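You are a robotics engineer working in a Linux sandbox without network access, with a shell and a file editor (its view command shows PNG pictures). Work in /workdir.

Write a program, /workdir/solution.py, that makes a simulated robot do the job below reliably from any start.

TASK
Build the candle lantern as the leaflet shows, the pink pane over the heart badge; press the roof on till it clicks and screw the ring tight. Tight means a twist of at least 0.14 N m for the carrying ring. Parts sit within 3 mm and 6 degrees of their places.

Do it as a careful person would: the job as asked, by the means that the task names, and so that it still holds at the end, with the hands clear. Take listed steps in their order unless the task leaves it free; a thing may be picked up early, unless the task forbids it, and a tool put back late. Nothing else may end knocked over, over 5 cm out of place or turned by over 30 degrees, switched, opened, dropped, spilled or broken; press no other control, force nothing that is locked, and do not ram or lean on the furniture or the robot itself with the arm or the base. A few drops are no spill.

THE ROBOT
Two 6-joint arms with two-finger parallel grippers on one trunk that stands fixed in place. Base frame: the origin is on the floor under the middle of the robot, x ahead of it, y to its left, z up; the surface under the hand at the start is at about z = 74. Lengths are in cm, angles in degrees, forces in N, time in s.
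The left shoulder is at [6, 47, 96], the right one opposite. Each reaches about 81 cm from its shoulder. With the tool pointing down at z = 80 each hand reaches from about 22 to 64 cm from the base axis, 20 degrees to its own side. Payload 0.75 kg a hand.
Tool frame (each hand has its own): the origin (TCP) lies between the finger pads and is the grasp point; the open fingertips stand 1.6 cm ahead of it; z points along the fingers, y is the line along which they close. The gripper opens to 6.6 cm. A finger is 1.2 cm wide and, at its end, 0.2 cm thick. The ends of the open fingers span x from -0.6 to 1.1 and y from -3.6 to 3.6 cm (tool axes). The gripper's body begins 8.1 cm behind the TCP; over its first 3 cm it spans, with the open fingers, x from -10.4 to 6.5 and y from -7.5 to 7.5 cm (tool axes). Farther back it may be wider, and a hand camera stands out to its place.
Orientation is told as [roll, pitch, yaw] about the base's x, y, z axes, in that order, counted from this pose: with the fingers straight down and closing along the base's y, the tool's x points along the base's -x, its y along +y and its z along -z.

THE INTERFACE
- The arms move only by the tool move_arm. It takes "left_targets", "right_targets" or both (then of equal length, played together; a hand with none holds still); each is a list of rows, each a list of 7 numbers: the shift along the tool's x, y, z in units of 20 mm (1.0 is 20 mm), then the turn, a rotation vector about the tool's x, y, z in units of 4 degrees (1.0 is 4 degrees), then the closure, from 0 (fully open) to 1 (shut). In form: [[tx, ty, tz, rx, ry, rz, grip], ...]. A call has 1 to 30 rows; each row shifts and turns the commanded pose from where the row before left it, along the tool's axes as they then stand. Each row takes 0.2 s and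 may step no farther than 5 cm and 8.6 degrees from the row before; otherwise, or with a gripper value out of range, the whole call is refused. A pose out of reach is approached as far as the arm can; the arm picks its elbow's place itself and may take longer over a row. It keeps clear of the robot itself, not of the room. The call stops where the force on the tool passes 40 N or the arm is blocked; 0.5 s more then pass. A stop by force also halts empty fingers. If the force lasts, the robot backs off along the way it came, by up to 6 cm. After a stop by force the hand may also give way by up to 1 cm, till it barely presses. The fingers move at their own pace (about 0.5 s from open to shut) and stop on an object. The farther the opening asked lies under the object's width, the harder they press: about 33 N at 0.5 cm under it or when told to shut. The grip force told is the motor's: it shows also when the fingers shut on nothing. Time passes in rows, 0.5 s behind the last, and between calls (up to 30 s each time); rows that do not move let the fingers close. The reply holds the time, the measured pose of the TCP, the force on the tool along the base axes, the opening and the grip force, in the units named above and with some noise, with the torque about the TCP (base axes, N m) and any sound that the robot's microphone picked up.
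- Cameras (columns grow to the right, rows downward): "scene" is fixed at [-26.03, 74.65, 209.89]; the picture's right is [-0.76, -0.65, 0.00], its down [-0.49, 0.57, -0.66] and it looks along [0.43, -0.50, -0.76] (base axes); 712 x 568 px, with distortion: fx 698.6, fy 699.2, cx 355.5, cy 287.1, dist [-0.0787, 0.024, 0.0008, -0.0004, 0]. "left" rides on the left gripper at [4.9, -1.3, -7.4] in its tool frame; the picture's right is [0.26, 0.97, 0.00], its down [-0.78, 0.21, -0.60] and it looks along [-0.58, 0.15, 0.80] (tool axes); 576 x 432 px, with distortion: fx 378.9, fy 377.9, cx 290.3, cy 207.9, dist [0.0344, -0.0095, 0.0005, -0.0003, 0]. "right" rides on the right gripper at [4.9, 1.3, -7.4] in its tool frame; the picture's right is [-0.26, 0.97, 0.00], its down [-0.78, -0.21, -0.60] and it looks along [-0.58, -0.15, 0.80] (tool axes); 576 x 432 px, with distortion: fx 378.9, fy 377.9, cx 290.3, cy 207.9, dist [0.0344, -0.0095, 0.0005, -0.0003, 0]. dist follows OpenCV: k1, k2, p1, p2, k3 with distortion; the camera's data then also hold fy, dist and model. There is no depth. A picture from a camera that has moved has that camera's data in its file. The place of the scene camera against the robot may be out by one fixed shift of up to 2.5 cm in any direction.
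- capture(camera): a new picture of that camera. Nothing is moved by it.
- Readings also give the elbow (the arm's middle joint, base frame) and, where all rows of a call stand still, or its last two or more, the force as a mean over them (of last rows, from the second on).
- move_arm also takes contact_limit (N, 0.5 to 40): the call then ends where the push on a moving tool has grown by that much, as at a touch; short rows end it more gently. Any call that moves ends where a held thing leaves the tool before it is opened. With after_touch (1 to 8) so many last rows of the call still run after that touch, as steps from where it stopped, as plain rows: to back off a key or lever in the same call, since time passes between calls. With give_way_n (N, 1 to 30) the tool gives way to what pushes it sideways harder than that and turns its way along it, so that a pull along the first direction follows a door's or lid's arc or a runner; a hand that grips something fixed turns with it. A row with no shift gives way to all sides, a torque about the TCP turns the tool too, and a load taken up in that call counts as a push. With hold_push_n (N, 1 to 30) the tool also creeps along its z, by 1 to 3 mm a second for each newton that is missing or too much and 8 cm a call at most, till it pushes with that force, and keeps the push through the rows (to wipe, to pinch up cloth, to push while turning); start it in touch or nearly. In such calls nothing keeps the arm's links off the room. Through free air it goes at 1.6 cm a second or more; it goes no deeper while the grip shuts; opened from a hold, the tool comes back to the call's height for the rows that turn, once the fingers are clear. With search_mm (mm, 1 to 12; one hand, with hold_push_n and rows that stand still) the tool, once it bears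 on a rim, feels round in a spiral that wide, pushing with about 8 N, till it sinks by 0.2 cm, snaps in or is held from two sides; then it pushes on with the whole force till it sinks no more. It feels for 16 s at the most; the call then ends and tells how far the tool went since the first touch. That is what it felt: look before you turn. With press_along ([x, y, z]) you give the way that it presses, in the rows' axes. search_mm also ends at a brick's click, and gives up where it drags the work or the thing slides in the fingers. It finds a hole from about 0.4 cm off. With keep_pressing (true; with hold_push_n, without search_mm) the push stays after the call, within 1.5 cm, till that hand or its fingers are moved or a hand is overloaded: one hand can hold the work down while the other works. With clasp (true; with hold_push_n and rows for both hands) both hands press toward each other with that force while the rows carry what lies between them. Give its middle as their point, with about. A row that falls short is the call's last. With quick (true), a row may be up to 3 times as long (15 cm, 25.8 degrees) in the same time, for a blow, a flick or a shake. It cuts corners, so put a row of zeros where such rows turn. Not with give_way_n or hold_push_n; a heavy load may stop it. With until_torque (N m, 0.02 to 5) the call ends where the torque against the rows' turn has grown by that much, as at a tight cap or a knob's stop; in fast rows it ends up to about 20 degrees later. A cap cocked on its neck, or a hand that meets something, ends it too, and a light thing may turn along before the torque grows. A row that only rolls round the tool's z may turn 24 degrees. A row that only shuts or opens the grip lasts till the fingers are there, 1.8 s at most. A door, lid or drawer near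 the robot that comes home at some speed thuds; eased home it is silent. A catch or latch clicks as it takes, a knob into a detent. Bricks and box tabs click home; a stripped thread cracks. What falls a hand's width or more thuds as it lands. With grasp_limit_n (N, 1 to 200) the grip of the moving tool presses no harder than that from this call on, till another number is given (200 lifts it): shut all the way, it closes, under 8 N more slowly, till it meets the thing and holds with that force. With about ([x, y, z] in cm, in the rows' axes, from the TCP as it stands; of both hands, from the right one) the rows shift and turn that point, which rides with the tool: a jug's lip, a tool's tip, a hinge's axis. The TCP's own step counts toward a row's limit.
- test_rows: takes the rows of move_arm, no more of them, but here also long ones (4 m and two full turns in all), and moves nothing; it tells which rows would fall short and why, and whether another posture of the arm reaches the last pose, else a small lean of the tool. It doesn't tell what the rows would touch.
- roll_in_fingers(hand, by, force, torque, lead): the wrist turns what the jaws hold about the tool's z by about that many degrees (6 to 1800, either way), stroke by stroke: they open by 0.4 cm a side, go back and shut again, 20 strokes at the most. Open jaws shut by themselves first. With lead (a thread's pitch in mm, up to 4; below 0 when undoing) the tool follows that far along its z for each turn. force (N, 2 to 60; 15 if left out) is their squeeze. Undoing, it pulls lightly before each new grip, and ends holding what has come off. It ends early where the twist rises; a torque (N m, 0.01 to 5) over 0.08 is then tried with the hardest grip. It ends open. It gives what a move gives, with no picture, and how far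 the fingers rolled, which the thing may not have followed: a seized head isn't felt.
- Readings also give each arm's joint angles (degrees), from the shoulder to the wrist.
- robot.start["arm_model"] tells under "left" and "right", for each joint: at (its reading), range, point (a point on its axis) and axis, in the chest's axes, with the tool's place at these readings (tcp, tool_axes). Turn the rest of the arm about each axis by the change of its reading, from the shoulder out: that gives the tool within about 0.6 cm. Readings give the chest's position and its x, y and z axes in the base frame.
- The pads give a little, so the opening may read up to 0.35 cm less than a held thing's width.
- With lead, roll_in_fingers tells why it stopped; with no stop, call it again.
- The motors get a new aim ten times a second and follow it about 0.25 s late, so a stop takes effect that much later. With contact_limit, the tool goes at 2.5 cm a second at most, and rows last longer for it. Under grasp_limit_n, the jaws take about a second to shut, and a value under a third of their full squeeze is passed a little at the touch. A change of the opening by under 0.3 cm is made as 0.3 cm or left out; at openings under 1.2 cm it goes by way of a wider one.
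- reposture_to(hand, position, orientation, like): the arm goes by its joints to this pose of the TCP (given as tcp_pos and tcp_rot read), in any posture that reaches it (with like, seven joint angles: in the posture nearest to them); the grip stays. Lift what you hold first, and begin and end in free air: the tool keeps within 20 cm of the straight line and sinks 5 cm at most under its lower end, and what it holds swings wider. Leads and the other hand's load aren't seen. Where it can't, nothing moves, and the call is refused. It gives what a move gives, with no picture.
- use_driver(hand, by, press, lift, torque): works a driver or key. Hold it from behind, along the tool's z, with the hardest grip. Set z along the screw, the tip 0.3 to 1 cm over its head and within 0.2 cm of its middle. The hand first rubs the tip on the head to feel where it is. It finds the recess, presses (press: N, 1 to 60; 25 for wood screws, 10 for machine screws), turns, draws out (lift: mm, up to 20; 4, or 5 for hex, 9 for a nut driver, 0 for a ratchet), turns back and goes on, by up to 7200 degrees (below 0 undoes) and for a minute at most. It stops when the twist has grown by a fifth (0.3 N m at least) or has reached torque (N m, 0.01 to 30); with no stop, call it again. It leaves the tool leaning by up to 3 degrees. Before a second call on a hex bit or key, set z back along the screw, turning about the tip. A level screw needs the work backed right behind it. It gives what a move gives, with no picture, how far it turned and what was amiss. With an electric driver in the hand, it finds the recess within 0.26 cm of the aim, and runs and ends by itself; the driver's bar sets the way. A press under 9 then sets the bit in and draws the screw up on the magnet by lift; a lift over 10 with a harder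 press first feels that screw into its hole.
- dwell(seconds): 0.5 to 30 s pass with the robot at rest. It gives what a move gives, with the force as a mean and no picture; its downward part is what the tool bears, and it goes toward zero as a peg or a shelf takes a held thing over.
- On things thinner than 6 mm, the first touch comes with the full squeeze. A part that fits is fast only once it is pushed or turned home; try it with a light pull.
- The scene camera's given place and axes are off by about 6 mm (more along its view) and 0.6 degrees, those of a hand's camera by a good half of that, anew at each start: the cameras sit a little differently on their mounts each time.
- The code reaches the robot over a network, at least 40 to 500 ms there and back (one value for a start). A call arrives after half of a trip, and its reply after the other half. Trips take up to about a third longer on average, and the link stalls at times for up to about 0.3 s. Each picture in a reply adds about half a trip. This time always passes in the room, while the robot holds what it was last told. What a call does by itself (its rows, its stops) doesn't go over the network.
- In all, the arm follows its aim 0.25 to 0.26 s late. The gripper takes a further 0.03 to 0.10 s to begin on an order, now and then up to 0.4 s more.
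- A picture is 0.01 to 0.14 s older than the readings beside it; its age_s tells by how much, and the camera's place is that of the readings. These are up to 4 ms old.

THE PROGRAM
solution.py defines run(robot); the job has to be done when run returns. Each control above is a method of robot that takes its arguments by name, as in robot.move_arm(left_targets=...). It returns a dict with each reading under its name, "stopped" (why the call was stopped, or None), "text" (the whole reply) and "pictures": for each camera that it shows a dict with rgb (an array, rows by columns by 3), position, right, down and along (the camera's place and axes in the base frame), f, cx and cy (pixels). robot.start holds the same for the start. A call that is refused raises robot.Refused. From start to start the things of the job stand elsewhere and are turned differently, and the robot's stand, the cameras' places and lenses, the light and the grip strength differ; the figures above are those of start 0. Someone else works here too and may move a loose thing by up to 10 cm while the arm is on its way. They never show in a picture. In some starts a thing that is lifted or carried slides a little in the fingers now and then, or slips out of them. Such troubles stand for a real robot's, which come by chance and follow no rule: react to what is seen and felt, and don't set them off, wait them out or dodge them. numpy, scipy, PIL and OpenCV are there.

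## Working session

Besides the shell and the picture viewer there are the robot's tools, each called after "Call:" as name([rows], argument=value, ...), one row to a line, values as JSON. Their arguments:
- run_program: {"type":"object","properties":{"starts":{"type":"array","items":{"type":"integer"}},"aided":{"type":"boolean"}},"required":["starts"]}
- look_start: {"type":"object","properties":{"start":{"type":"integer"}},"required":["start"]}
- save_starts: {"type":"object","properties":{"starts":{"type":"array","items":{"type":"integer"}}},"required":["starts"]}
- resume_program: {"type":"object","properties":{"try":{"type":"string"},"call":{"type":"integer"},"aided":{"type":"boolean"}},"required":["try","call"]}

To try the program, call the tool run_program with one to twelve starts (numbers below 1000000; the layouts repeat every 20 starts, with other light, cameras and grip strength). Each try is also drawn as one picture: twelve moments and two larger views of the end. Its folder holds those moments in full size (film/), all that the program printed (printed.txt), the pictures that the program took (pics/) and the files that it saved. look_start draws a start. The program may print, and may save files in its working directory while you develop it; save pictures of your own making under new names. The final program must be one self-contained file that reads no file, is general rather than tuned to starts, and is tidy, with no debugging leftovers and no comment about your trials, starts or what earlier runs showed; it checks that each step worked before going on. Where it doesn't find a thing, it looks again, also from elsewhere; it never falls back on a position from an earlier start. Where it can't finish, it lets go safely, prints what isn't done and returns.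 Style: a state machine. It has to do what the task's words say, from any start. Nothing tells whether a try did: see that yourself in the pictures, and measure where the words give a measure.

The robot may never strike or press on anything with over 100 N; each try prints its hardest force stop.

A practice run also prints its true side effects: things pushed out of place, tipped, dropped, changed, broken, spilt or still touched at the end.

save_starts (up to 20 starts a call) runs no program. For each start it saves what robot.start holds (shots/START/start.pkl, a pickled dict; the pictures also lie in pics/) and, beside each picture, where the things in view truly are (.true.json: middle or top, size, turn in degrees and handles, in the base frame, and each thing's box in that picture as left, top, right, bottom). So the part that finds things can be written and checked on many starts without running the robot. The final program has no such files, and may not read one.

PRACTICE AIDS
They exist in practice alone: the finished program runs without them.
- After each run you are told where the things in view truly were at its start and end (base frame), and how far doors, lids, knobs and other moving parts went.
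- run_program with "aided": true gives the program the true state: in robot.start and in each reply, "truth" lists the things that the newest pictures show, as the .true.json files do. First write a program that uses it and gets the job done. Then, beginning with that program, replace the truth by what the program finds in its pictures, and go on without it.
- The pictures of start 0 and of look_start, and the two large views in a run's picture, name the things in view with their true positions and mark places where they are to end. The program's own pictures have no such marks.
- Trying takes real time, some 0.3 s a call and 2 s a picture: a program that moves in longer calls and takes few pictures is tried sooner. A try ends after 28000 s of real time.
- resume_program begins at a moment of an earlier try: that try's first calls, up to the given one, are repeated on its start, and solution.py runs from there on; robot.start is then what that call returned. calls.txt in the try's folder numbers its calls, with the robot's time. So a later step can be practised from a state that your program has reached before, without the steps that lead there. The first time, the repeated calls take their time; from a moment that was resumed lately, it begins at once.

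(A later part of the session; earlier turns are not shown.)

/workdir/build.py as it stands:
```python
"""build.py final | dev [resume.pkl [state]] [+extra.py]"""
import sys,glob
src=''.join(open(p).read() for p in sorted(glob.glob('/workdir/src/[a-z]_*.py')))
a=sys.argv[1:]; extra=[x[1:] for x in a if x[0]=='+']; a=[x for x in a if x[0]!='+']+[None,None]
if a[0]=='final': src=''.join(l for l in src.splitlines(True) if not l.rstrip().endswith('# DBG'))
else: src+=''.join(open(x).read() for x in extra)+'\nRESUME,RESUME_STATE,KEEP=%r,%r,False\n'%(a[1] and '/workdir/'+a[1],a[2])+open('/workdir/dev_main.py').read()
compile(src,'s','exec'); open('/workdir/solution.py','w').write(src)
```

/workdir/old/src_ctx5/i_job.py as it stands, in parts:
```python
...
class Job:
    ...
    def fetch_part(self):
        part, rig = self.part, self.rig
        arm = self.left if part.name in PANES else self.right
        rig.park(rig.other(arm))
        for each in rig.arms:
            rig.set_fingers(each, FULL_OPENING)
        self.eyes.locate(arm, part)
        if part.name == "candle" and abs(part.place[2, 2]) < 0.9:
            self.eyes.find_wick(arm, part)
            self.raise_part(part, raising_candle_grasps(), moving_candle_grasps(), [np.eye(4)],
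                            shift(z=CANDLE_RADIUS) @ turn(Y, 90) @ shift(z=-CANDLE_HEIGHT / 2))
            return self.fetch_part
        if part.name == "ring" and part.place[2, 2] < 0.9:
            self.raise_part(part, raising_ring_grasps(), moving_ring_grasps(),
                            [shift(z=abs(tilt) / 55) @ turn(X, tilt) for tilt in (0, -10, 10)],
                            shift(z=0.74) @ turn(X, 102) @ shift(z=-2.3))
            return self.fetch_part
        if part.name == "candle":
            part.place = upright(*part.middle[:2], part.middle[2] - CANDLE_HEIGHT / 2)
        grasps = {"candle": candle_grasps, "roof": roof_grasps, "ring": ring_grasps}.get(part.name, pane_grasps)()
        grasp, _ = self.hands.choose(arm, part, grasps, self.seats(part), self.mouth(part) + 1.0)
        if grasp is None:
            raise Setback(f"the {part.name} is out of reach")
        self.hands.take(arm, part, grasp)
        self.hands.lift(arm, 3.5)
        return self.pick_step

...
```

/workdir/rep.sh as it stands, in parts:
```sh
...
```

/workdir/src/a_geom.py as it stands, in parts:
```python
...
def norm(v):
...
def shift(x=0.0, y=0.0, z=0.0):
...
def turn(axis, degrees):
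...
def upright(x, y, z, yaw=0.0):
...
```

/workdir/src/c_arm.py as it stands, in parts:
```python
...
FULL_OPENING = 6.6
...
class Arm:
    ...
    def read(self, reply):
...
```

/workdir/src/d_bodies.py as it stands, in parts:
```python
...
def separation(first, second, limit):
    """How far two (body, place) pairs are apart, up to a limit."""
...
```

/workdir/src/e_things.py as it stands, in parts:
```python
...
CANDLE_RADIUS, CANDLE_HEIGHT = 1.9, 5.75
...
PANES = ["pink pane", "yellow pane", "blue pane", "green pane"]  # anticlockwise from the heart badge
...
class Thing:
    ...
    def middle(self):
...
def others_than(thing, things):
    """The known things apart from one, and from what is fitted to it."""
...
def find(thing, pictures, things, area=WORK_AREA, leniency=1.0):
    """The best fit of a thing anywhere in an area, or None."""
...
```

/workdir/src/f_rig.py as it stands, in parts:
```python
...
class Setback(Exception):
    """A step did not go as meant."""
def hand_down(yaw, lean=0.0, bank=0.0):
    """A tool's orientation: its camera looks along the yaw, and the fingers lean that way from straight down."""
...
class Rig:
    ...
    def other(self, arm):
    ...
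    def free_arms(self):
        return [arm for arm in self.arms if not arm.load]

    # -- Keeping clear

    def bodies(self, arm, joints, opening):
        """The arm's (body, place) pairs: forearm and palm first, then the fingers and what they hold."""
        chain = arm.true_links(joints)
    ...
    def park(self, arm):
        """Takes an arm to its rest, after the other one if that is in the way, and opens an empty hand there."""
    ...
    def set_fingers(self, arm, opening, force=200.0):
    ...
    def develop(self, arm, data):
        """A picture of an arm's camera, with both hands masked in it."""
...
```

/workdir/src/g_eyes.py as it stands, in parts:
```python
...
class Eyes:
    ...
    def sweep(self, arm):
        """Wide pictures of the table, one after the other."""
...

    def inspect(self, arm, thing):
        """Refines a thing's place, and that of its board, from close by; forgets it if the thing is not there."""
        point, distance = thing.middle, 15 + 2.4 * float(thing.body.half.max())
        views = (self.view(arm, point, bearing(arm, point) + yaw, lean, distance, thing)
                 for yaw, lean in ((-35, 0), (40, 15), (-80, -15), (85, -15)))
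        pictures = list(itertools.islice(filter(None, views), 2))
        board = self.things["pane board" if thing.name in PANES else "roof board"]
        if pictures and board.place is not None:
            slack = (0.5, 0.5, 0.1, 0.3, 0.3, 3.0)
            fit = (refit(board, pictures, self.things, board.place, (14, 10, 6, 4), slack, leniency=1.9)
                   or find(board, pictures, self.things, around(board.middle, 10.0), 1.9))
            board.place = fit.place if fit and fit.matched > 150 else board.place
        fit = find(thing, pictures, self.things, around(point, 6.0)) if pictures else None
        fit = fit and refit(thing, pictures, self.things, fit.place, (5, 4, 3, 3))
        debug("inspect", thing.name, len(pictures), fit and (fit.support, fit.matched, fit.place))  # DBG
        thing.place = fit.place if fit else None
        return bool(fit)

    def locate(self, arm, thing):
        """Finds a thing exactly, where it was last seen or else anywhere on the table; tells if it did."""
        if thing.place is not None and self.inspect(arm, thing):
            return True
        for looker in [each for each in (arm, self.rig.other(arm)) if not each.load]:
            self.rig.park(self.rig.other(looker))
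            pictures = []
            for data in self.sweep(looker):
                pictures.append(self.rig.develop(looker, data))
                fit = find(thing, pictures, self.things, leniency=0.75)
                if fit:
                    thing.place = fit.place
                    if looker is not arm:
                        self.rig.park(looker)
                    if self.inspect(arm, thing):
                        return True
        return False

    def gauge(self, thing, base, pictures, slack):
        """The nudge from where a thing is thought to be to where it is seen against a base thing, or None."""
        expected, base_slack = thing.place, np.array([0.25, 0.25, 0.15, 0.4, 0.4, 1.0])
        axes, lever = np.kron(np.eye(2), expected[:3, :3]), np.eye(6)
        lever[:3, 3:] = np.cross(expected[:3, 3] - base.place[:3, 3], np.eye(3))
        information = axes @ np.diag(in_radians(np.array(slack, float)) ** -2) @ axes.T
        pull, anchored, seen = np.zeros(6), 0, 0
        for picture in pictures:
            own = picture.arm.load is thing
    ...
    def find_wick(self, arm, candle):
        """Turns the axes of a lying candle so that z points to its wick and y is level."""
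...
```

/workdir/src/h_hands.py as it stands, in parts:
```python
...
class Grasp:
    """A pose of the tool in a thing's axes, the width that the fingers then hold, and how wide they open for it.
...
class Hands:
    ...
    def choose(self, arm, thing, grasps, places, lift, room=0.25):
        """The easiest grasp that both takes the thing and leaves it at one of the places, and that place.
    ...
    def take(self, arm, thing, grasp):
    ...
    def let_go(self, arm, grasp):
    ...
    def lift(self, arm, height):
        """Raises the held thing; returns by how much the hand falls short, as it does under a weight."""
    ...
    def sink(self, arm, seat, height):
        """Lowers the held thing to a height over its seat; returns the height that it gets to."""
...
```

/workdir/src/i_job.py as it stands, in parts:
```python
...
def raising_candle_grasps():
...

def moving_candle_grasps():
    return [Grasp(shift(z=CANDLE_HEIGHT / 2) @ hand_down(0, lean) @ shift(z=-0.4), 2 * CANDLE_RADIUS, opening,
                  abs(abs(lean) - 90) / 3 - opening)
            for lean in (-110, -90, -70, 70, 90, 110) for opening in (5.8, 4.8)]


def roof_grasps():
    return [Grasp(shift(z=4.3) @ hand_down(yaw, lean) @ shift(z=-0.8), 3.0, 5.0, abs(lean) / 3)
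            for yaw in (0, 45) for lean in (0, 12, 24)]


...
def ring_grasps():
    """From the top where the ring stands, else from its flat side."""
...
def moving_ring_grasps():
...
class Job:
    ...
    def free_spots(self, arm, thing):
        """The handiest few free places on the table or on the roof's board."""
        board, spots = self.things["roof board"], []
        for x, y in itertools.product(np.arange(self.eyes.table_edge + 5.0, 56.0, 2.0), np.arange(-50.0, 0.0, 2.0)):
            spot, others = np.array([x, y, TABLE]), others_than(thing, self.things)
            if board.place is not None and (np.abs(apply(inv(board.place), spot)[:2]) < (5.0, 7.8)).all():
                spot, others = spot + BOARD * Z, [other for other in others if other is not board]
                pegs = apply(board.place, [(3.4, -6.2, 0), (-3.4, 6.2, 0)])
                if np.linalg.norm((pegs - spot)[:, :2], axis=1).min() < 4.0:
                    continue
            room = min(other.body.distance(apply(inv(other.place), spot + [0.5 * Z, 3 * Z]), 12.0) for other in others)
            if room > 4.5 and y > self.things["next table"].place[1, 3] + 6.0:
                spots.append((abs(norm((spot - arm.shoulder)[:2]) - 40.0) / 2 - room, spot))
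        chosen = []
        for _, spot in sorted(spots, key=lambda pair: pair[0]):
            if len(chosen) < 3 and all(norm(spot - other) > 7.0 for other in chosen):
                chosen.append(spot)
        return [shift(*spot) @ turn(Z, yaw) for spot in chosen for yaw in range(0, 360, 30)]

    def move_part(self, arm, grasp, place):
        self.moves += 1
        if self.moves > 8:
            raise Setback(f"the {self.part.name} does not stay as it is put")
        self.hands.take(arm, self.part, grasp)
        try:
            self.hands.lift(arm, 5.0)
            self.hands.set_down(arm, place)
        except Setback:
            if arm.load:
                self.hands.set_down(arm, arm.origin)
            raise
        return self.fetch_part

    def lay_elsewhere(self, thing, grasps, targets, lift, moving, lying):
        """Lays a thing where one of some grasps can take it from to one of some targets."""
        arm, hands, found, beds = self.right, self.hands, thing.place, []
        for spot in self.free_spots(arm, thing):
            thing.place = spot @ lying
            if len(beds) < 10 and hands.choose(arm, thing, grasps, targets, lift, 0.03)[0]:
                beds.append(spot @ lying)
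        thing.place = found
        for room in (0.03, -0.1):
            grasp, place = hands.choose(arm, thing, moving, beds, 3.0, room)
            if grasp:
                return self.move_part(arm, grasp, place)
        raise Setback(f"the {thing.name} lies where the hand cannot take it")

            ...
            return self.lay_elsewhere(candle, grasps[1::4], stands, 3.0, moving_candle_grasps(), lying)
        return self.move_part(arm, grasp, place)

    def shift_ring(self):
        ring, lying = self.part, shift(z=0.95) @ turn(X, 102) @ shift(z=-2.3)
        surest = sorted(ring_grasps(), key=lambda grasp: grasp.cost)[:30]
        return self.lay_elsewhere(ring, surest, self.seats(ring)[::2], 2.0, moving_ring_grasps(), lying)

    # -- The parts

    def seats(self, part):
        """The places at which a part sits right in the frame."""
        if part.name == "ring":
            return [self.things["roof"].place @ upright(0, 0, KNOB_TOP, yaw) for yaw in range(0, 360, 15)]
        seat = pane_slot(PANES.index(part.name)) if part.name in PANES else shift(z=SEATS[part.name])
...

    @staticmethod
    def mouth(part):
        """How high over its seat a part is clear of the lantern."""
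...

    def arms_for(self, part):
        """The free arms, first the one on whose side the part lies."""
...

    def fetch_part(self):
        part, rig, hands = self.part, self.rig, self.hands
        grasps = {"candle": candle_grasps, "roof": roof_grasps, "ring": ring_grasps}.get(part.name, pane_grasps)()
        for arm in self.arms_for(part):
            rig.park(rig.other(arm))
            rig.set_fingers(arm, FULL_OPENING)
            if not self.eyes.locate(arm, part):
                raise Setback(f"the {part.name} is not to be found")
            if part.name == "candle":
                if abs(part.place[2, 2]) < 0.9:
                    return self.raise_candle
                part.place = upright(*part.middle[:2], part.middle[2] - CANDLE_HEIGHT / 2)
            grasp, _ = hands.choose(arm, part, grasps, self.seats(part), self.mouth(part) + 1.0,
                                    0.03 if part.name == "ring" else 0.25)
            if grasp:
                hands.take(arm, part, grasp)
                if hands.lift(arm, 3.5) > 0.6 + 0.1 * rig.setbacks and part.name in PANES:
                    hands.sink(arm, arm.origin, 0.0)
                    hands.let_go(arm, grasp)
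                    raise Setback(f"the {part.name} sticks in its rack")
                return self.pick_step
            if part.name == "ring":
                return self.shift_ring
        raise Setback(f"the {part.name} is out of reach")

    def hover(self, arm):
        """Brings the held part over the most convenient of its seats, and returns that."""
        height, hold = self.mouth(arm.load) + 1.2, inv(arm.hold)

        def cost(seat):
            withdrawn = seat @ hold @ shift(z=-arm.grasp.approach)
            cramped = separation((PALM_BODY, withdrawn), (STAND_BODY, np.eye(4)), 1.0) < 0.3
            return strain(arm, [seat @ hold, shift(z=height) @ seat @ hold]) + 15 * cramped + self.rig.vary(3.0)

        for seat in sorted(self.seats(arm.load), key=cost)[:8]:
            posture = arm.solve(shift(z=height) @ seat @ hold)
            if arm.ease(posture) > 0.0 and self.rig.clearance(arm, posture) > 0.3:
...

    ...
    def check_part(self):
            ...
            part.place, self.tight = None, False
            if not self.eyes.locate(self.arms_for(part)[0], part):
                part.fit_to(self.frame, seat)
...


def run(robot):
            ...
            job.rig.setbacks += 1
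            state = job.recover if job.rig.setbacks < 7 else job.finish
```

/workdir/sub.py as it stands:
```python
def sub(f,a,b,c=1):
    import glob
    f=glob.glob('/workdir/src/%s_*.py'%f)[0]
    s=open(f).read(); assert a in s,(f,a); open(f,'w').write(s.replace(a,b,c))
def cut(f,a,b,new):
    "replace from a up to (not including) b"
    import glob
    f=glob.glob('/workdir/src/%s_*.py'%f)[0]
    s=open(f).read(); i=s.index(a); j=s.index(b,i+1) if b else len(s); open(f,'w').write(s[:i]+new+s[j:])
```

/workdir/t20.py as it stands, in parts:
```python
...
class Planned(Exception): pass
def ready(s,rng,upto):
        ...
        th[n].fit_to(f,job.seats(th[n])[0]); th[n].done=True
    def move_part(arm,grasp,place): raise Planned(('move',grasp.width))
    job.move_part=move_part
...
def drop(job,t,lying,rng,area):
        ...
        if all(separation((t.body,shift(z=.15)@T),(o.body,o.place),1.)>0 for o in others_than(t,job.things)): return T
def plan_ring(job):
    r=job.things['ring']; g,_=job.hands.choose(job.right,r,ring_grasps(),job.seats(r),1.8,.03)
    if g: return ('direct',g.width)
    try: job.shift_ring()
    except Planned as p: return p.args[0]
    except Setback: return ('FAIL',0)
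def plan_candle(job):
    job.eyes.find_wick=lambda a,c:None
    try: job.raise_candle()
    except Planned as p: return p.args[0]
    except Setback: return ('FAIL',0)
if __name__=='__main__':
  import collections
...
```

```bash
cd /workdir && cat > e1.py <<'E'
from sub import *
sub('f','''        return [arm for arm in self.arms if not arm.load]
''','''        return [arm for arm in self.arms if not arm.load]

    def arms_near(self, point):
        """The free arms, first the one whose shoulder is nearer to a point."""
        return sorted(self.free_arms, key=lambda arm: norm(point - arm.shoulder))
''')
sub('g','''    def inspect(self, arm, thing):
        """Refines a thing's place, and that of its board, from close by; forgets it if the thing is not there."""
        point, distance = thing.middle, 15 + 2.4 * float(thing.body.half.max())
''','''    def inspect(self, thing, arm=None):
        """Refines a thing's place, and that of its board, from close by; forgets it if the thing is not there."""
        point, distance = thing.middle, 15 + 2.4 * float(thing.body.half.max())
        arm = arm or self.rig.arms_near(point)[0]
        self.rig.park(self.rig.other(arm))
        self.rig.set_fingers(arm, FULL_OPENING)
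''')
cut('g','    def locate(','    def gauge(','''    def locate(self, thing):
        """Finds a thing exactly, where it was last seen or else anywhere on the table; tells if it did."""
        if thing.place is not None and self.inspect(thing):
            return True
        for arm in self.rig.free_arms[::1 if thing.name in PANES else -1]:
            self.rig.park(self.rig.other(arm))
            self.rig.set_fingers(arm, FULL_OPENING)
            pictures = []
            for data in self.sweep(arm):
                pictures.append(self.rig.develop(arm, data))
                fit = find(thing, pictures, self.things, leniency=0.75)
                thing.place = fit.place if fit else None
                if fit and self.inspect(thing):
                    return True
        return False

''')
sub('i','for lean in (-110, -90, -70, 70, 90, 110) for opening','for lean in (-130, -110, -90, -70, -50, 50, 70, 90, 110, 130) for opening')
sub('i','np.arange(-50.0, 0.0, 2.0)):','np.arange(-50.0, 30.0, 2.0)):')
sub('i','''            if room > 4.5 and y > self.things["next table"].place[1, 3] + 6.0:
                spots.append((abs(norm((spot - arm.shoulder)[:2]) - 40.0) / 2 - room, spot))
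''','''            if room > 4.5 and y > self.things["next table"].place[1, 3] + 6.0 and y * arm.shoulder[1] > 0.0:
                spots.append((abs(norm((spot - arm.shoulder)[:2]) - 40.0) / 2 - room, spot))
''')
sub('i','self.hands.lift(arm, 5.0)','self.hands.lift(arm, 3.5)')
cut('i','    def lay_elsewhere(','    # -- The parts\n','''    def plan_laying(self, arm, grasps, targets, lift, moving, lying):
        """A grasp and a place to lay the part, from where one of some grasps can take it to one of some targets."""
        part, hands, found, beds = self.part, self.hands, self.part.place, []
        for spot in self.free_spots(arm, part):
            part.place = spot @ lying
            if len(beds) < 10 and hands.choose(arm, part, grasps, targets, lift, 0.03)[0]:
                beds.append(spot @ lying)
        part.place = found
        grasp, place = hands.choose(arm, part, moving, beds, 3.0, 0.03)
        return (grasp, place) if grasp else hands.choose(arm, part, moving, beds, 3.0, -0.1)

    def plan_raising_candle(self, arm):
        grasps, stands = raising_candle_grasps(), self.free_spots(arm, self.part)
        lying = shift(z=CANDLE_RADIUS) @ turn(Y, 90) @ shift(z=-CANDLE_HEIGHT / 2)
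        grasp, place = self.hands.choose(arm, self.part, grasps, stands, 3.0, 0.03)
        if grasp:
            return grasp, place
        return self.plan_laying(arm, grasps[1::4], stands, 3.0, moving_candle_grasps(), lying)

    def plan_shifting_ring(self, arm):
        surest = sorted(ring_grasps(), key=lambda grasp: grasp.cost)[:30]
        lying = shift(z=0.95) @ turn(X, 102) @ shift(z=-2.3)
        return self.plan_laying(arm, surest, self.seats(self.part)[::2], 2.0, moving_ring_grasps(), lying)

''')
cut('i','    def arms_for(','    def hover(','''    def fetch_part(self):
        """Takes the part up, or first puts it where and how it can be taken."""
        part, rig, hands = self.part, self.rig, self.hands
        grasps = {"candle": candle_grasps, "roof": roof_grasps, "ring": ring_grasps}.get(part.name, pane_grasps)()
        if not self.eyes.locate(part):
            raise Setback(f"the {part.name} is not to be found")
        for second, arm in enumerate(rig.arms_near(part.middle)):
            if second and (norm(part.middle - arm.shoulder) > 76.0 or not self.eyes.inspect(part, arm)):
                break
            rig.park(rig.other(arm))
            if part.name == "candle" and abs(part.place[2, 2]) < 0.9:
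                self.eyes.find_wick(arm, part)
                grasp, place = self.plan_raising_candle(arm)
            else:
                if part.name == "candle":
                    part.place = upright(*part.middle[:2], part.middle[2] - CANDLE_HEIGHT / 2)
                grasp, place = hands.choose(arm, part, grasps, self.seats(part), self.mouth(part) + 1.0,
                                            0.03 if part.name == "ring" else 0.25)
                if grasp:
                    return self.take_part(arm, grasp)
                if part.name == "ring":
                    grasp, place = self.plan_shifting_ring(arm)
            if grasp:
                return self.move_part(arm, grasp, place)
        raise Setback(f"the {part.name} lies where no hand can take it")

    def take_part(self, arm, grasp):
        part, hands = self.part, self.hands
        hands.take(arm, part, grasp)
        if hands.lift(arm, 3.5) > 0.6 + 0.1 * self.rig.setbacks and part.name in PANES:
            hands.sink(arm, arm.origin, 0.0)
            hands.let_go(arm, grasp)
            raise Setback(f"the {part.name} sticks in its rack")
        return self.pick_step

''')
sub('i','self.eyes.locate(self.arms_for(part)[0], part)','self.eyes.locate(part)')
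sub('i','job.rig.setbacks < 7','job.rig.setbacks < 10')
E
python e1.py && python - <<'E'
s=open('/workdir/t20.py').read()
a=s.index('def plan_ring'); b=s.index("if __name__")
s=s[:a]+'''def plan_ring(job):
    job.eyes.find_wick=lambda a,c:None; job.eyes.locate=lambda t:True; job.eyes.inspect=lambda t,a:True; job.rig.park=lambda a:None
    def take_part(arm,g): raise Planned(('direct',arm.side,g.width))
    job.take_part=take_part
    try: job.fetch_part()
    except Planned as p: return p.args[0]
    except Setback: return ('FAIL',0)
plan_candle=plan_ring
'''+s[b:]
s=s.replace("('move',grasp.width)","('move',arm.side,grasp.width)")
open('/workdir/t20.py','w').write(s)
E
(python t20.py ring 60 2 "(19,62,-8,6)" > o0.txt 2>&1 & python t20.py candle 100 1 "(19,62,-46,2)" > o1.txt 2>&1; wait); cat o0.txt o1.txt
```

```text
{('direct', 'left', 0.6): 11, ('move', 'right', 0.6): 3, ('direct', 'right', 0.6): 6, ('move', 'left', 0.6): 9, ('direct', 'right', 3.45): 12, ('move', 'right', 3.45): 9, ('direct', 'left', 3.45): 4, ('move', 'left', 3.45): 6} 115s
FAIL 13 [44.68 -1.93 75.9 ] axis -112 near 1.5 frame 3s
FAIL 1 [45.02 -4.63 75.9 ] axis -96 near 1.0 frame 3s
FAIL 6 [60.16 -0.18 75.9 ] axis -73 near 9.0 blue pane 2s
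FAIL 16 [ 48.77 -38.14  75.9 ] axis 9 near 0.4 roof 2s
FAIL 18 [ 26.17 -32.69  75.9 ] axis -162 near 2.5 roof 3s
FAIL 4 [ 32.08 -37.63  75.9 ] axis 175 near 0.3 ring 2s
FAIL 11 [ 60.36 -15.01  75.9 ] axis 100 near 0.0 roof 1s
FAIL 13 [43.18 -4.27 75.9 ] axis 71 near 0.6 frame 3s
FAIL 18 [57.17 -2.51 75.9 ] axis -35 near 1.4 leaflet 3s
FAIL 8 [54.52 -1.09 75.9 ] axis -35 near 0.8 leaflet 3s
FAIL 15 [54.71 -3.08 75.9 ] axis 98 near 3.3 leaflet 4s
FAIL 17 [ 28.41 -29.15  75.9 ] axis 138 near 7.2 roof 2s
FAIL 18 [41.55 -4.92 75.9 ] axis 156 near 3.3 pink pane 4s
FAIL 7 [54.96 -1.21 75.9 ] axis 161 near 5.5 leaflet 3s
FAIL 18 [ 60.77 -11.82  75.9 ] axis -46 near 1.3 leaflet 3s
{('move', 'right', 3.8): 83, ('FAIL', 0): 15, ('move', 'left', 3.8): 2} 130s
```

```bash
cd /workdir && cat > e1.py <<'E'
from sub import *
cut('i','def moving_candle_grasps','def roof_grasps','''def moving_candle_grasps():
    return [Grasp(shift(z=CANDLE_HEIGHT / 2 + along) @ hand_down(0, way * slant) @ shift(z=-back), 2 * CANDLE_RADIUS,
                  opening, abs(slant - 90) / 3 - opening + 10 * back + 5 * abs(along))
            for slant, way, along in itertools.product(range(50, 131, 20), (1, -1), (0.0, -1.4, 1.4))
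            for opening, back in ((5.8, 0.4), (4.8, 0.4), (4.8, 1.15))]


''')
E
python e1.py; (python t20.py ring 60 3 "(17.5,25,-44,0)" > o0.txt 2>&1 & python t20.py candle 100 1 "(19,62,-46,2)" > o1.txt 2>&1; wait); cat o0.txt o1.txt
```

```text
{('direct', 'right', 0.6): 9, ('direct', 'right', 3.45): 12, ('move', 'right', 3.45): 2, ('move', 'left', 0.6): 1} 56s
FAIL 6 [60.16 -0.18 75.9 ] axis -73 near 9.0 blue pane 3s
FAIL 18 [ 26.17 -32.69  75.9 ] axis -162 near 2.5 roof 4s
FAIL 18 [57.17 -2.51 75.9 ] axis -35 near 1.4 leaflet 4s
FAIL 18 [41.55 -4.92 75.9 ] axis 156 near 3.3 pink pane 6s
FAIL 18 [ 60.77 -11.82  75.9 ] axis -46 near 1.3 leaflet 3s
{('move', 'right', 3.8): 92, ('move', 'left', 3.8): 3, ('FAIL', 0): 5} 148s
```

```bash
cd /workdir && cat > t21.py <<'E'
__name__='x'
exec(open('t20.py').read())
import collections
name,n=sys.argv[1],int(sys.argv[2]); rng=np.random.default_rng(5); cnt=collections.Counter()
for k in range(n):
    s=k%20; job=ready(s,rng,name); t=job.things[name]; m=t.middle
    lying=shift(z=0.0) if name!='roof' else shift(z=0.)
    t.place=drop(job,t,lying,rng,(m[0]-8,m[0]+8,m[1]-8,m[1]+8))
    if t.place is None: continue
    P=t.place; mid=t.middle; res=plan_ring(job); cnt[res]+=1
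    if res[0]=='FAIL':
        near=min((separation((t.body,P),(o.body,o.place),9.),o.name) for o in others_than(t,job.things) if 'board' not in o.name)
        print('FAIL',s,m,mid,'reach %.0f'%norm((mid-job.right.shoulder)[:2]),'near %.1f %s'%near,flush=True)
print(dict(cnt))
E
(python t21.py roof 100 > o0.txt 2>&1 & python t21.py candle 100 > o1.txt 2>&1; wait); cat o0.txt o1.txt; grep -h "SETBACK.*no longer\|SETBACK.*not where" runs/02[5-9]*/dbg.txt runs/03*/dbg.txt | cut -d' ' -f3- | sort | uniq -c
```

```text
{('direct', 'right', 3.0): 100}
FAIL 14 [47.3 -8.6 75.9] [ 55.23 -13.89  76.88] reach 59 near 1.4 leaflet
{('direct', 'right', 3.8): 99, ('FAIL', 0): 1}
      2 SETBACK the candle is no longer where it was
      4 SETBACK the frame is no longer where it was
      2 SETBACK the frame is not where it was
      3 SETBACK the ring is no longer where it was
      2 SETBACK the yellow pane is no longer where it was
```

```bash
cd /workdir && python build.py dev
```

```text
(no output)
```

Call:
run_program(starts=[168,188,208,228,114,115,116,117,119,101,102,103])

```text
start 168: the program ran to its end; ended at 1310 s after 516 calls; force stops 0; side effects: none; picture: runs/034_start168/film.png
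truly, at the start (base frame, cm): lantern frame middle [38.9, -0.8, 79.9], turned -31.0 degrees; cream lantern candle middle [28.8, -9.2, 75.9], turned -174.0 degrees; pink pane middle [43.7, 20.6, 80.3], turned -73.0 degrees; yellow pane middle [34.1, 17.7, 80.3], turned -73.0 degrees; blue pane middle [48.5, 22.0, 80.3], turned -73.0 degrees; green pane middle [38.9, 19.2, 80.3], turned -73.0 degrees; lantern roof middle [41.8, -20.7, 78.3], turned -52.0 degrees; carrying ring middle [20.1, -24.8, 75.0], turned -173.0 degrees; pane board middle [41.3, 19.9, 75.5], turned -73.0 degrees; roof board middle [32.1, -23.4, 75.0], turned -79.0 degrees; lantern leaflet middle [68.3, -3.7, 87.3], turned -98.0 degrees
truly, at the end (base frame, cm): lantern frame middle [29.8, 0.4, 79.9], turned -27.0 degrees; pink pane middle [28.1, -3.1, 80.6], turned -27.0 degrees; yellow pane middle [33.5, -1.3, 80.6], turned 63.0 degrees; blue pane middle [31.7, 4.1, 80.6], turned -27.0 degrees; green pane middle [26.3, 2.3, 80.6], turned -117.0 degrees; lantern roof middle [29.9, 0.5, 88.3], turned -27.0 degrees; carrying ring middle [29.9, 0.5, 92.9], turned -175.0 degrees; roof board middle [32.2, -23.4, 75.0], turned -79.0 degrees; pane board middle [41.3, 19.9, 75.5], turned -74.0 degrees
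Setback: the right arm was stopped: right hand out of reach, approached as far as the arm can.
The lantern is built.
calls 516 t 1310

start 188: the program ran to its end; ended at 1221 s after 522 calls; force stops 0; side effects: none; picture: runs/034_start188/film.png
truly, at the start (base frame, cm): lantern frame middle [38.9, -0.8, 79.9], turned -31.0 degrees; cream lantern candle middle [28.8, -9.2, 75.9], turned -174.0 degrees; pink pane middle [43.7, 20.6, 80.3], turned -73.0 degrees; yellow pane middle [34.1, 17.7, 80.3], turned -73.0 degrees; blue pane middle [48.5, 22.0, 80.3], turned -73.0 degrees; green pane middle [38.9, 19.1, 80.3], turned -73.0 degrees; lantern roof middle [41.8, -20.7, 78.3], turned -52.0 degrees; carrying ring middle [20.0, -24.9, 75.0], turned -173.0 degrees; pane board middle [41.3, 19.8, 75.5], turned -73.0 degrees; roof board middle [32.1, -23.4, 75.0], turned -79.0 degrees; lantern leaflet middle [68.3, -3.8, 87.3], turned -98.0 degrees
truly, at the end (base frame, cm): lantern frame middle [29.3, 0.8, 79.9], turned -18.0 degrees; pink pane middle [28.0, -3.0, 80.6], turned -18.0 degrees; blue pane middle [30.6, 4.7, 80.6], turned 162.0 degrees; green pane middle [25.5, 2.1, 80.6], turned -108.0 degrees; lantern roof middle [29.3, 0.9, 88.3], turned -108.0 degrees; carrying ring middle [29.3, 0.9, 92.9], turned -153.0 degrees; roof board middle [32.1, -23.4, 75.0], turned -79.0 degrees; pane board middle [41.3, 19.9, 75.5], turned -73.0 degrees
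The lantern is built.
calls 522 t 1221

start 208: the program ran to its end; ended at 1267 s after 594 calls; force stops 0; side effects: none; picture: runs/034_start208/film.png
truly, at the start (base frame, cm): lantern frame middle [38.9, -0.8, 79.9], turned -31.0 degrees; cream lantern candle middle [28.8, -9.2, 75.9], turned -174.0 degrees; pink pane middle [43.7, 20.6, 80.3], turned -73.0 degrees; yellow pane middle [34.1, 17.7, 80.3], turned -73.0 degrees; blue pane middle [48.5, 22.0, 80.3], turned -73.0 degrees; green pane middle [38.9, 19.1, 80.3], turned -73.0 degrees; lantern roof middle [41.8, -20.7, 78.3], turned -52.0 degrees; carrying ring middle [20.0, -24.9, 75.0], turned -173.0 degrees; pane board middle [41.3, 19.8, 75.5], turned -73.0 degrees; roof board middle [32.1, -23.4, 75.0], turned -79.0 degrees; lantern leaflet middle [68.3, -3.8, 87.3], turned -98.0 degrees
truly, at the end (base frame, cm): lantern frame middle [29.9, -0.6, 79.9], turned -18.0 degrees; pink pane middle [28.8, -4.3, 80.6], turned -17.0 degrees; green pane middle [26.1, 0.7, 80.6], turned -108.0 degrees; lantern roof middle [29.9, -0.5, 88.3], turned -108.0 degrees; carrying ring middle [29.9, -0.5, 92.9], turned -152.0 degrees; roof board middle [32.2, -23.4, 75.0], turned -79.0 degrees; pane board middle [41.4, 19.9, 75.5], turned -73.0 degrees
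Setback: the frame is not where it was.
The lantern is built.
calls 594 t 1267

start 228: the program ran to its end; ended at 1173 s after 538 calls; force stops 0; side effects: none; picture: runs/034_start228/film.png
truly, at the start (base frame, cm): lantern frame middle [38.9, -0.8, 79.9], turned -31.0 degrees; cream lantern candle middle [28.8, -9.2, 75.9], turned -174.0 degrees; pink pane middle [43.7, 20.6, 80.3], turned -73.0 degrees; yellow pane middle [34.1, 17.7, 80.3], turned -73.0 degrees; blue pane middle [48.5, 22.0, 80.3], turned -73.0 degrees; green pane middle [38.9, 19.2, 80.3], turned -73.0 degrees; lantern roof middle [41.8, -20.7, 78.3], turned -52.0 degrees; carrying ring middle [20.1, -24.8, 75.0], turned -173.0 degrees; roof board middle [32.1, -23.4, 75.0], turned -79.0 degrees; pane board middle [41.3, 19.9, 75.5], turned -73.0 degrees; lantern leaflet middle [68.3, -3.7, 87.3], turned -98.0 degrees
truly, at the end (base frame, cm): lantern frame middle [29.6, -1.1, 79.9], turned -22.0 degrees; pink pane middle [28.2, -4.7, 80.6], turned -22.0 degrees; yellow pane middle [33.4, -2.5, 80.6], turned 68.0 degrees; green pane middle [26.0, 0.5, 80.6], turned -112.0 degrees; lantern roof middle [29.6, -1.0, 88.3], turned 68.0 degrees; carrying ring middle [29.6, -1.0, 92.9], turned -141.0 degrees; roof board middle [32.1, -23.4, 75.0], turned -79.0 degrees; pane board middle [41.2, 19.9, 75.5], turned -73.0 degrees
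Setback: the frame is not where it was.
The lantern is built.
calls 538 t 1173

start 114: the program ran to its end; ended at 1166 s after 479 calls; force stops 0; side effects: none; picture: runs/034_start114/film.png
truly, at the start (base frame, cm): lantern frame middle [45.4, 2.6, 79.9], turned 31.0 degrees; cream lantern candle middle [47.3, -8.6, 75.9], turned 177.0 degrees; pink pane middle [46.9, 23.4, 80.3], turned -116.0 degrees; yellow pane middle [37.9, 27.9, 80.3], turned -116.0 degrees; blue pane middle [51.4, 21.2, 80.3], turned -116.0 degrees; green pane middle [42.4, 25.6, 80.3], turned -116.0 degrees; lantern roof middle [45.6, -27.5, 78.2], turned 173.0 degrees; carrying ring middle [52.1, -18.5, 74.7], turned -124.0 degrees; roof board middle [38.1, -22.2, 75.0], turned -96.0 degrees; pane board middle [44.7, 24.5, 75.5], turned -116.0 degrees; lantern leaflet middle [69.4, 4.7, 87.3], turned -92.0 degrees
truly, at the end (base frame, cm): lantern frame middle [29.1, -1.6, 79.9], turned 59.0 degrees; pink pane middle [32.5, -3.6, 80.6], turned -121.0 degrees; blue pane middle [25.7, 0.5, 80.6], turned 59.0 degrees; green pane middle [27.0, -5.0, 80.6], turned -31.0 degrees; lantern roof middle [29.1, -1.5, 88.3], turned 149.0 degrees; carrying ring middle [29.1, -1.5, 92.9], turned 74.0 degrees; pane board middle [44.7, 24.5, 75.5], turned -116.0 degrees; roof board middle [38.1, -22.2, 75.0], turned -96.0 degrees
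The lantern is built.
calls 479 t 1166

start 115: the program ran to its end; ended at 1015 s after 459 calls; force stops 0; side effects: none; picture: runs/034_start115/film.png
truly, at the start (base frame, cm): lantern frame middle [46.7, -0.4, 79.9], turned 132.0 degrees; cream lantern candle middle [46.4, -40.2, 75.9], turned -169.0 degrees; pink pane middle [45.8, 21.9, 80.3], turned -55.0 degrees; yellow pane middle [37.5, 16.2, 80.3], turned -55.0 degrees; blue pane middle [49.9, 24.7, 80.3], turned -55.0 degrees; green pane middle [41.6, 19.1, 80.3], turned -55.0 degrees; lantern roof middle [43.2, -23.5, 78.3], turned -46.0 degrees; carrying ring middle [27.3, -18.8, 75.3], turned -12.0 degrees; pane board middle [43.7, 20.5, 75.5], turned -55.0 degrees; roof board middle [37.5, -27.0, 75.0], turned -80.0 degrees; lantern leaflet middle [70.4, -8.3, 87.3], turned -91.0 degrees
truly, at the end (base frame, cm): lantern frame middle [28.9, -1.2, 79.9], turned 144.0 degrees; yellow pane middle [25.7, 1.0, 80.6], turned -126.0 degrees; blue pane middle [26.6, -4.6, 80.6], turned -36.0 degrees; green pane middle [32.1, -3.7, 80.6], turned 54.0 degrees; lantern roof middle [28.9, -1.3, 88.3], turned -126.0 degrees; carrying ring middle [28.9, -1.3, 92.9], turned 69.0 degrees; roof board middle [37.5, -27.0, 75.0], turned -80.0 degrees; pane board middle [43.6, 20.6, 75.5], turned -55.0 degrees
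The lantern is built.
calls 459 t 1015

start 116: the program ran to its end; ended at 1076 s after 484 calls; force stops 0; side effects: none; picture: runs/034_start116/film.png
truly, at the start (base frame, cm): lantern frame middle [45.4, 2.9, 79.9], turned 161.0 degrees; cream lantern candle middle [40.9, -9.4, 75.9], turned -24.0 degrees; pink pane middle [47.2, 24.7, 80.3], turned -57.0 degrees; yellow pane middle [38.8, 19.3, 80.3], turned -57.0 degrees; blue pane middle [51.4, 27.3, 80.3], turned -57.0 degrees; green pane middle [43.0, 22.0, 80.3], turned -57.0 degrees; lantern roof middle [50.0, -29.2, 78.3], turned 111.0 degrees; carrying ring middle [31.7, -31.7, 74.7], turned 53.0 degrees; pane board middle [45.1, 23.3, 75.5], turned -57.0 degrees; roof board middle [42.4, -24.7, 75.0], turned -111.0 degrees
truly, at the end (base frame, cm): lantern frame middle [32.8, -1.1, 79.9], turned 160.0 degrees; yellow pane middle [29.0, 0.2, 80.6], turned -110.0 degrees; blue pane middle [31.4, -5.0, 80.6], turned -20.0 degrees; lantern roof middle [32.8, -1.2, 88.3], turned -20.0 degrees; carrying ring middle [32.8, -1.2, 92.9], turned 70.0 degrees; roof board middle [42.4, -24.7, 75.0], turned -111.0 degrees; pane board middle [45.1, 23.4, 75.5], turned -57.0 degrees
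The lantern is built.
calls 484 t 1076

start 117: the program ran to its end; ended at 990 s after 432 calls; force stops 0; side effects: none; picture: runs/034_start117/film.png
truly, at the start (base frame, cm): lantern frame middle [38.5, 0.9, 79.9], turned -110.0 degrees; cream lantern candle middle [36.0, -16.5, 78.1], turned -107.0 degrees; pink pane middle [37.8, 24.0, 80.3], turned -66.0 degrees; yellow pane middle [28.7, 20.0, 80.3], turned -66.0 degrees; blue pane middle [42.4, 26.0, 80.3], turned -66.0 degrees; green pane middle [33.2, 22.0, 80.3], turned -66.0 degrees; lantern roof middle [47.7, -29.7, 78.3], turned -64.0 degrees; carrying ring middle [46.9, -13.8, 75.3], turned 122.0 degrees; roof board middle [41.3, -21.9, 75.0], turned -107.0 degrees; pane board middle [35.5, 23.0, 75.5], turned -66.0 degrees
truly, at the end (base frame, cm): lantern frame middle [28.7, -1.6, 79.9], turned -117.0 degrees; pink pane middle [25.2, 0.1, 80.6], turned 63.0 degrees; yellow pane middle [26.9, -5.3, 80.6], turned 153.0 degrees; blue pane middle [32.3, -3.4, 80.6], turned 63.0 degrees; lantern roof middle [28.8, -1.7, 88.3], turned 153.0 degrees; carrying ring middle [28.8, -1.7, 92.9], turned -161.0 degrees; pane board middle [35.5, 23.1, 75.5], turned -67.0 degrees; roof board middle [41.3, -21.8, 75.0], turned -107.0 degrees
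The lantern is built.
calls 432 t 990

start 119: the program ran to its end; ended at 908 s after 423 calls; force stops 0; side effects: none; picture: runs/034_start119/film.png
truly, at the start (base frame, cm): lantern frame middle [40.9, -2.3, 79.9], turned 24.0 degrees; cream lantern candle middle [26.3, -25.2, 78.1], turned -111.0 degrees; pink pane middle [36.9, 20.9, 80.3], turned -79.0 degrees; yellow pane middle [27.1, 19.0, 80.3], turned -79.0 degrees; blue pane middle [41.9, 21.8, 80.3], turned -79.0 degrees; green pane middle [32.0, 20.0, 80.3], turned -79.0 degrees; lantern roof middle [37.9, -30.2, 78.3], turned -38.0 degrees; carrying ring middle [24.3, -16.4, 74.7], turned 161.0 degrees; pane board middle [34.5, 20.4, 75.5], turned -79.0 degrees; roof board middle [35.7, -27.5, 75.0], turned -89.0 degrees; lantern leaflet middle [68.2, 3.6, 87.3], turned -104.0 degrees
truly, at the end (base frame, cm): lantern frame middle [28.1, -3.2, 79.9], turned -23.0 degrees; pink pane middle [26.6, -6.8, 80.6], turned 157.0 degrees; yellow pane middle [31.8, -4.7, 80.6], turned 67.0 degrees; blue pane middle [29.6, 0.5, 80.6], turned -22.0 degrees; green pane middle [24.4, -1.6, 80.6], turned 67.0 degrees; lantern roof middle [28.1, -3.1, 88.3], turned -113.0 degrees; carrying ring middle [28.1, -3.1, 92.9], turned -158.0 degrees; roof board middle [35.7, -27.5, 75.0], turned -89.0 degrees; pane board middle [34.4, 20.4, 75.5], turned -79.0 degrees
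The lantern is built.
calls 423 t 908

start 101: the program ran to its end; ended at 1227 s after 514 calls; force stops 1, the hardest at 40 N; side effects: none; picture: runs/034_start101/film.png
truly, at the start (base frame, cm): lantern frame middle [48.7, -4.4, 79.9], turned 151.0 degrees; cream lantern candle middle [37.6, -21.7, 78.1], turned 81.0 degrees; pink pane middle [50.3, 23.9, 80.3], turned -77.0 degrees; yellow pane middle [40.5, 21.7, 80.3], turned -77.0 degrees; blue pane middle [55.1, 25.1, 80.3], turned -77.0 degrees; green pane middle [45.4, 22.8, 80.3], turned -77.0 degrees; lantern roof middle [51.9, -28.6, 78.3], turned -128.0 degrees; carrying ring middle [35.2, -32.5, 75.0], turned -126.0 degrees; roof board middle [44.6, -24.1, 75.0], turned -102.0 degrees; pane board middle [47.8, 23.4, 75.5], turned -77.0 degrees
truly, at the end (base frame, cm): lantern frame middle [33.7, -0.9, 79.9], turned 165.0 degrees; yellow pane middle [29.8, 0.0, 80.6], turned -104.0 degrees; blue pane middle [32.7, -4.9, 80.6], turned -15.0 degrees; lantern roof middle [33.7, -1.0, 88.3], turned 165.0 degrees; carrying ring middle [33.7, -1.0, 92.9], turned -134.0 degrees; roof board middle [44.8, -23.8, 75.0], turned -103.0 degrees; pane board middle [47.8, 23.4, 75.5], turned -77.0 degrees
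Setback: the right arm was stopped: stopped in row 7 (right hand): the force on the tool passed its limit at 40 N (the readings are from after the stop); the commanded pose is now the measured one.
Setback: the fingers missed the ring.
The lantern is built.
calls 514 t 1226

start 102: the program ran to its end; ended at 1156 s after 490 calls; force stops 0; side effects: none; picture: runs/034_start102/film.png
truly, at the start (base frame, cm): lantern frame middle [31.9, -0.7, 79.9], turned 95.0 degrees; cream lantern candle middle [43.6, -14.6, 75.9], turned -162.0 degrees; pink pane middle [38.8, 15.9, 80.3], turned -104.0 degrees; yellow pane middle [29.1, 18.3, 80.3], turned -104.0 degrees; blue pane middle [43.6, 14.6, 80.3], turned -104.0 degrees; green pane middle [33.9, 17.1, 80.3], turned -104.0 degrees; lantern roof middle [46.1, -39.0, 78.1], turned -122.0 degrees; carrying ring middle [29.2, -28.5, 75.9], turned -82.0 degrees; pane board middle [36.4, 16.5, 75.5], turned -104.0 degrees; roof board middle [38.6, -30.7, 75.0], turned -73.0 degrees; lantern leaflet middle [67.1, -13.7, 87.3], turned -96.0 degrees
truly, at the end (base frame, cm): lantern frame middle [28.7, -2.1, 79.9], turned 75.0 degrees; yellow pane middle [29.6, 1.8, 80.6], turned 165.0 degrees; blue pane middle [24.7, -1.1, 80.6], turned 75.0 degrees; lantern roof middle [28.6, -2.1, 88.3], turned -105.0 degrees; carrying ring middle [28.6, -2.1, 92.9], turned -150.0 degrees; roof board middle [38.6, -30.7, 75.0], turned -73.0 degrees; pane board middle [36.3, 16.5, 75.5], turned -104.0 degrees
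The lantern is built.
calls 490 t 1155

start 103: the program ran to its end; ended at 1238 s after 526 calls; force stops 0; side effects: none; picture: runs/034_start103/film.png
truly, at the start (base frame, cm): lantern frame middle [50.2, 7.9, 79.9], turned 130.0 degrees; cream lantern candle middle [34.9, -9.2, 78.1], turned -16.0 degrees; pink pane middle [41.5, 30.3, 80.3], turned -59.0 degrees; yellow pane middle [33.0, 25.1, 80.3], turned -59.0 degrees; blue pane middle [45.8, 32.9, 80.3], turned -59.0 degrees; green pane middle [37.3, 27.7, 80.3], turned -59.0 degrees; lantern roof middle [50.3, -18.7, 78.3], turned 81.0 degrees; carrying ring middle [46.4, -8.7, 75.3], turned 174.0 degrees; roof board middle [39.3, -16.9, 75.0], turned -101.0 degrees; pane board middle [39.4, 29.0, 75.5], turned -59.0 degrees
truly, at the end (base frame, cm): lantern frame middle [32.9, 0.0, 79.9], turned 86.0 degrees; yellow pane middle [33.1, 4.0, 80.6], turned 176.0 degrees; blue pane middle [28.9, 0.4, 80.6], turned -94.0 degrees; green pane middle [32.5, -3.9, 80.6], turned 176.0 degrees; lantern roof middle [32.8, 0.0, 88.3], turned 86.0 degrees; carrying ring middle [32.8, 0.0, 92.9], turned -169.0 degrees; pane board middle [39.4, 29.0, 75.5], turned -59.0 degrees; roof board middle [39.3, -16.9, 75.0], turned -101.0 degrees
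The lantern is built.
calls 526 t 1238
```

```bash
cd /workdir && ./rep.sh 034; echo; grep -n -B14 -A6 "force on the tool passed" runs/034_start101/dbg.txt | grep -v "sight \|gauge" | cut -c1-200 | head -60; echo; grep -B8 -A3 "SETBACK the fingers" runs/034_start101/dbg.txt | cut -c1-200; echo; grep -B6 -A2 "SETBACK" runs/034_start168/dbg.txt | cut -c1-260
```

```text
== start101 ca0 pi0+ ye0 bl0 gr0 ro0+ ri0 | sit 0.1 0.41 push 26 turn 1439 9x 0.55 324 right arm was stopped: stopped in row 7 (right hand): th;356 fingers missed the ring;
== start102 ca0 pi0 ye0 bl0 gr0+ ro1 ri0 | sit 0.1 0.39 push 30 turn 1433 12x 0.49 
== start103 ca0 pi0 ye0 bl1 gr1 ro1 ri0 | sit 0.1 0.42 push 30 turn 1454 2x 0.60 
== start114 ca0 pi0 ye0 bl0+ gr0 ro0+ ri0 | sit 0.1 0.49 push 30 turn 1456 3x 0.57 
== start115 ca0 pi0 ye0 bl0 gr0+ ro0+ ri0+ | sit 0.1 0.30 push 34 turn 1457 3x 0.62 364 gauge no base;
== start116 ca0 pi0 ye0+ bl0+ gr0 ro0+ ri0 | sit 0.2 1.18 push 30 turn 1456 2x 0.54 
== start117 ca0 pi0 ye0 bl0 gr0 ro0 ri0 | sit 0.1 0.43 push 30 turn 1460 2x 0.61 
== start119 ca0 pi0 ye0 bl0 gr0 ro0 ri0 | sit 0.1 0.59 push 26 turn 1436 15x 0.53 
== start168 ca0 pi0 ye0 bl0 gr0 ro0 ri0 | sit 0.1 0.84 push 30 turn 1462 3x 0.56 354 right arm was stopped: right hand out of reach, approach;
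== start188 ca0 pi0+ ye0 bl0 gr0 ro1 ri0 | sit 0.1 0.52 push 30 turn 1429 14x 0.49 
== start208 ca0 pi0 ye0 bl0 gr0 ro2+ ri0 | sit 0.1 0.36 push 34 turn 1434 9x 0.49 137 gauge no base;137 gauge no base;137 frame is not where it was;
== start228 ca0 pi0 ye0 bl0 gr0 ro0 ri0 | sit 0.1 0.43 push 26 turn 1434 6x 0.51 136 gauge no base;136 gauge no base;136 frame is not where it was;

168-311 729s == STATE fetch_part
169-315 738s inspect ring 2 (0.73 249 <36.76 -34.25 74.96 y-151.4 t93.8>)
170-315 738s chosen ring 20.27 <37.50 -23.39 76.49 y-90.0 t135.0> <32.92 -1.47 94.14 y14.7 t123.0> 3.45
171-315 738s chosen ring 17.08 <38.08 -23.00 76.80 y-60.0 t157.0> <33.74 -2.16 93.85 y104.7 t101.0> 3.45
172-315 738s chosen ring 17.14 <38.50 -22.58 76.80 y-30.0 t157.0> <33.74 -2.16 93.85 y104.7 t101.0> 3.45
173-315 738s chosen ring 18.73 <38.65 -22.00 76.80 y0.0 t157.0> <33.74 -2.16 93.85 y104.7 t101.0> 3.45
174-315 738s chosen ring 20.40 <38.50 -21.42 76.80 y30.0 t157.0> <33.74 -2.16 93.85 y104.7 t101.0> 3.45
175-315 738s chosen ring 19.88 <38.08 -21.00 76.80 y60.0 t157.0> <33.74 -2.16 93.85 y104.7 t101.0> 3.45
176-315 738s chosen ring 19.71 <37.50 -21.43 77.05 y-90.0 t157.0> <33.77 -2.28 93.22 y-75.3 t101.0> 3.45
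177-315 738s chosen ring 17.33 <37.22 -21.51 77.05 y-60.0 t157.0> <33.77 -2.28 93.22 y-75.3 t101.0> 3.45
178-315 738s chosen ring 17.50 <36.85 -21.62 77.01 y-30.0 t146.0> <32.55 -1.57 93.41 y-165.3 t112.0> 3.45
179-315 738s chosen ring 26.56 <36.57 -22.00 76.94 y-0.0 t135.0> <32.58 -1.56 93.60 y-165.3 t123.0> 3.45
180-315 738s chosen ring 49.31 <34.93 -32.75 75.75 y133.6 t174.0> <37.66 -22.54 76.92 y-47.2 t147.9> 4.45
181-318 748s last look ring (0.97 221 [0.3 -0.0 0.2 0.4 0.6 -0.5])
182:324 760s REPLY move_arm stopped in row 7 (right hand): the force on the tool passed its limit at 40 N (the readings are from after the stop); the commanded pose is now the measured one {}
183:324 760s SETBACK the right arm was stopped: stopped in row 7 (right hand): the force on the tool passed its limit at 40 N (the readings are from after the stop); the commanded pose is now the meas
184-324 760s == STATE recover
185-326 765s == STATE check_frame

335 789s sight right (316 0.92) 0.91 True
337 793s sight right (191 0.63) 0.76 True
339 800s sight right (246 0.82) 1.01 True
340 805s == STATE fetch_part
344 814s inspect ring 2 (0.72 242 <36.74 -34.23 75.01 y-152.9 t95.7>)
344 814s chosen ring 58.67 <35.43 -31.60 76.22 y160.5 t164.7> <35.38 -2.07 93.04 y146.0 t99.5> 0.60
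347 821s last look ring (0.97 179 [1.5 0.2 0.7 -0.0 0.7 0.2])
354 834s closed 0.00 0.60
356 837s SETBACK the fingers missed the ring
356 837s == STATE recover
359 844s == STATE check_frame
361 848s sight left (281 0.80) 0.06 True

349 858s chosen ring 14.90 <37.92 -23.00 76.80 y120.0 t157.0> <28.45 1.27 93.85 y12.4 t101.0> 3.45
349 858s chosen ring 16.70 <37.50 -23.42 76.80 y150.0 t157.0> <28.45 1.27 93.85 y12.4 t101.0> 3.45
349 858s chosen ring 29.84 <38.13 -24.00 77.04 y0.0 t168.0> <29.95 0.75 93.03 y-47.6 t90.0> 3.45
349 858s chosen ring 50.35 <19.41 -24.73 76.16 y-178.3 t167.1> <38.72 -24.27 77.20 y118.5 t133.8> 4.45
352 870s last look ring (0.98 193 [1.1 1.3 0.7 -0.8 0.1 0.9])
354 874s REPLY move_arm None {'right hand out of reach, approached as far as the arm can': "row 3 (row 3: the arm would meet the robot's body; short by 0.7 cm and 0.0 degrees)"}
354 874s SETBACK the right arm was stopped: right hand out of reach, approached as far as the arm can
354 874s == STATE recover
356 882s == STATE check_frame
```

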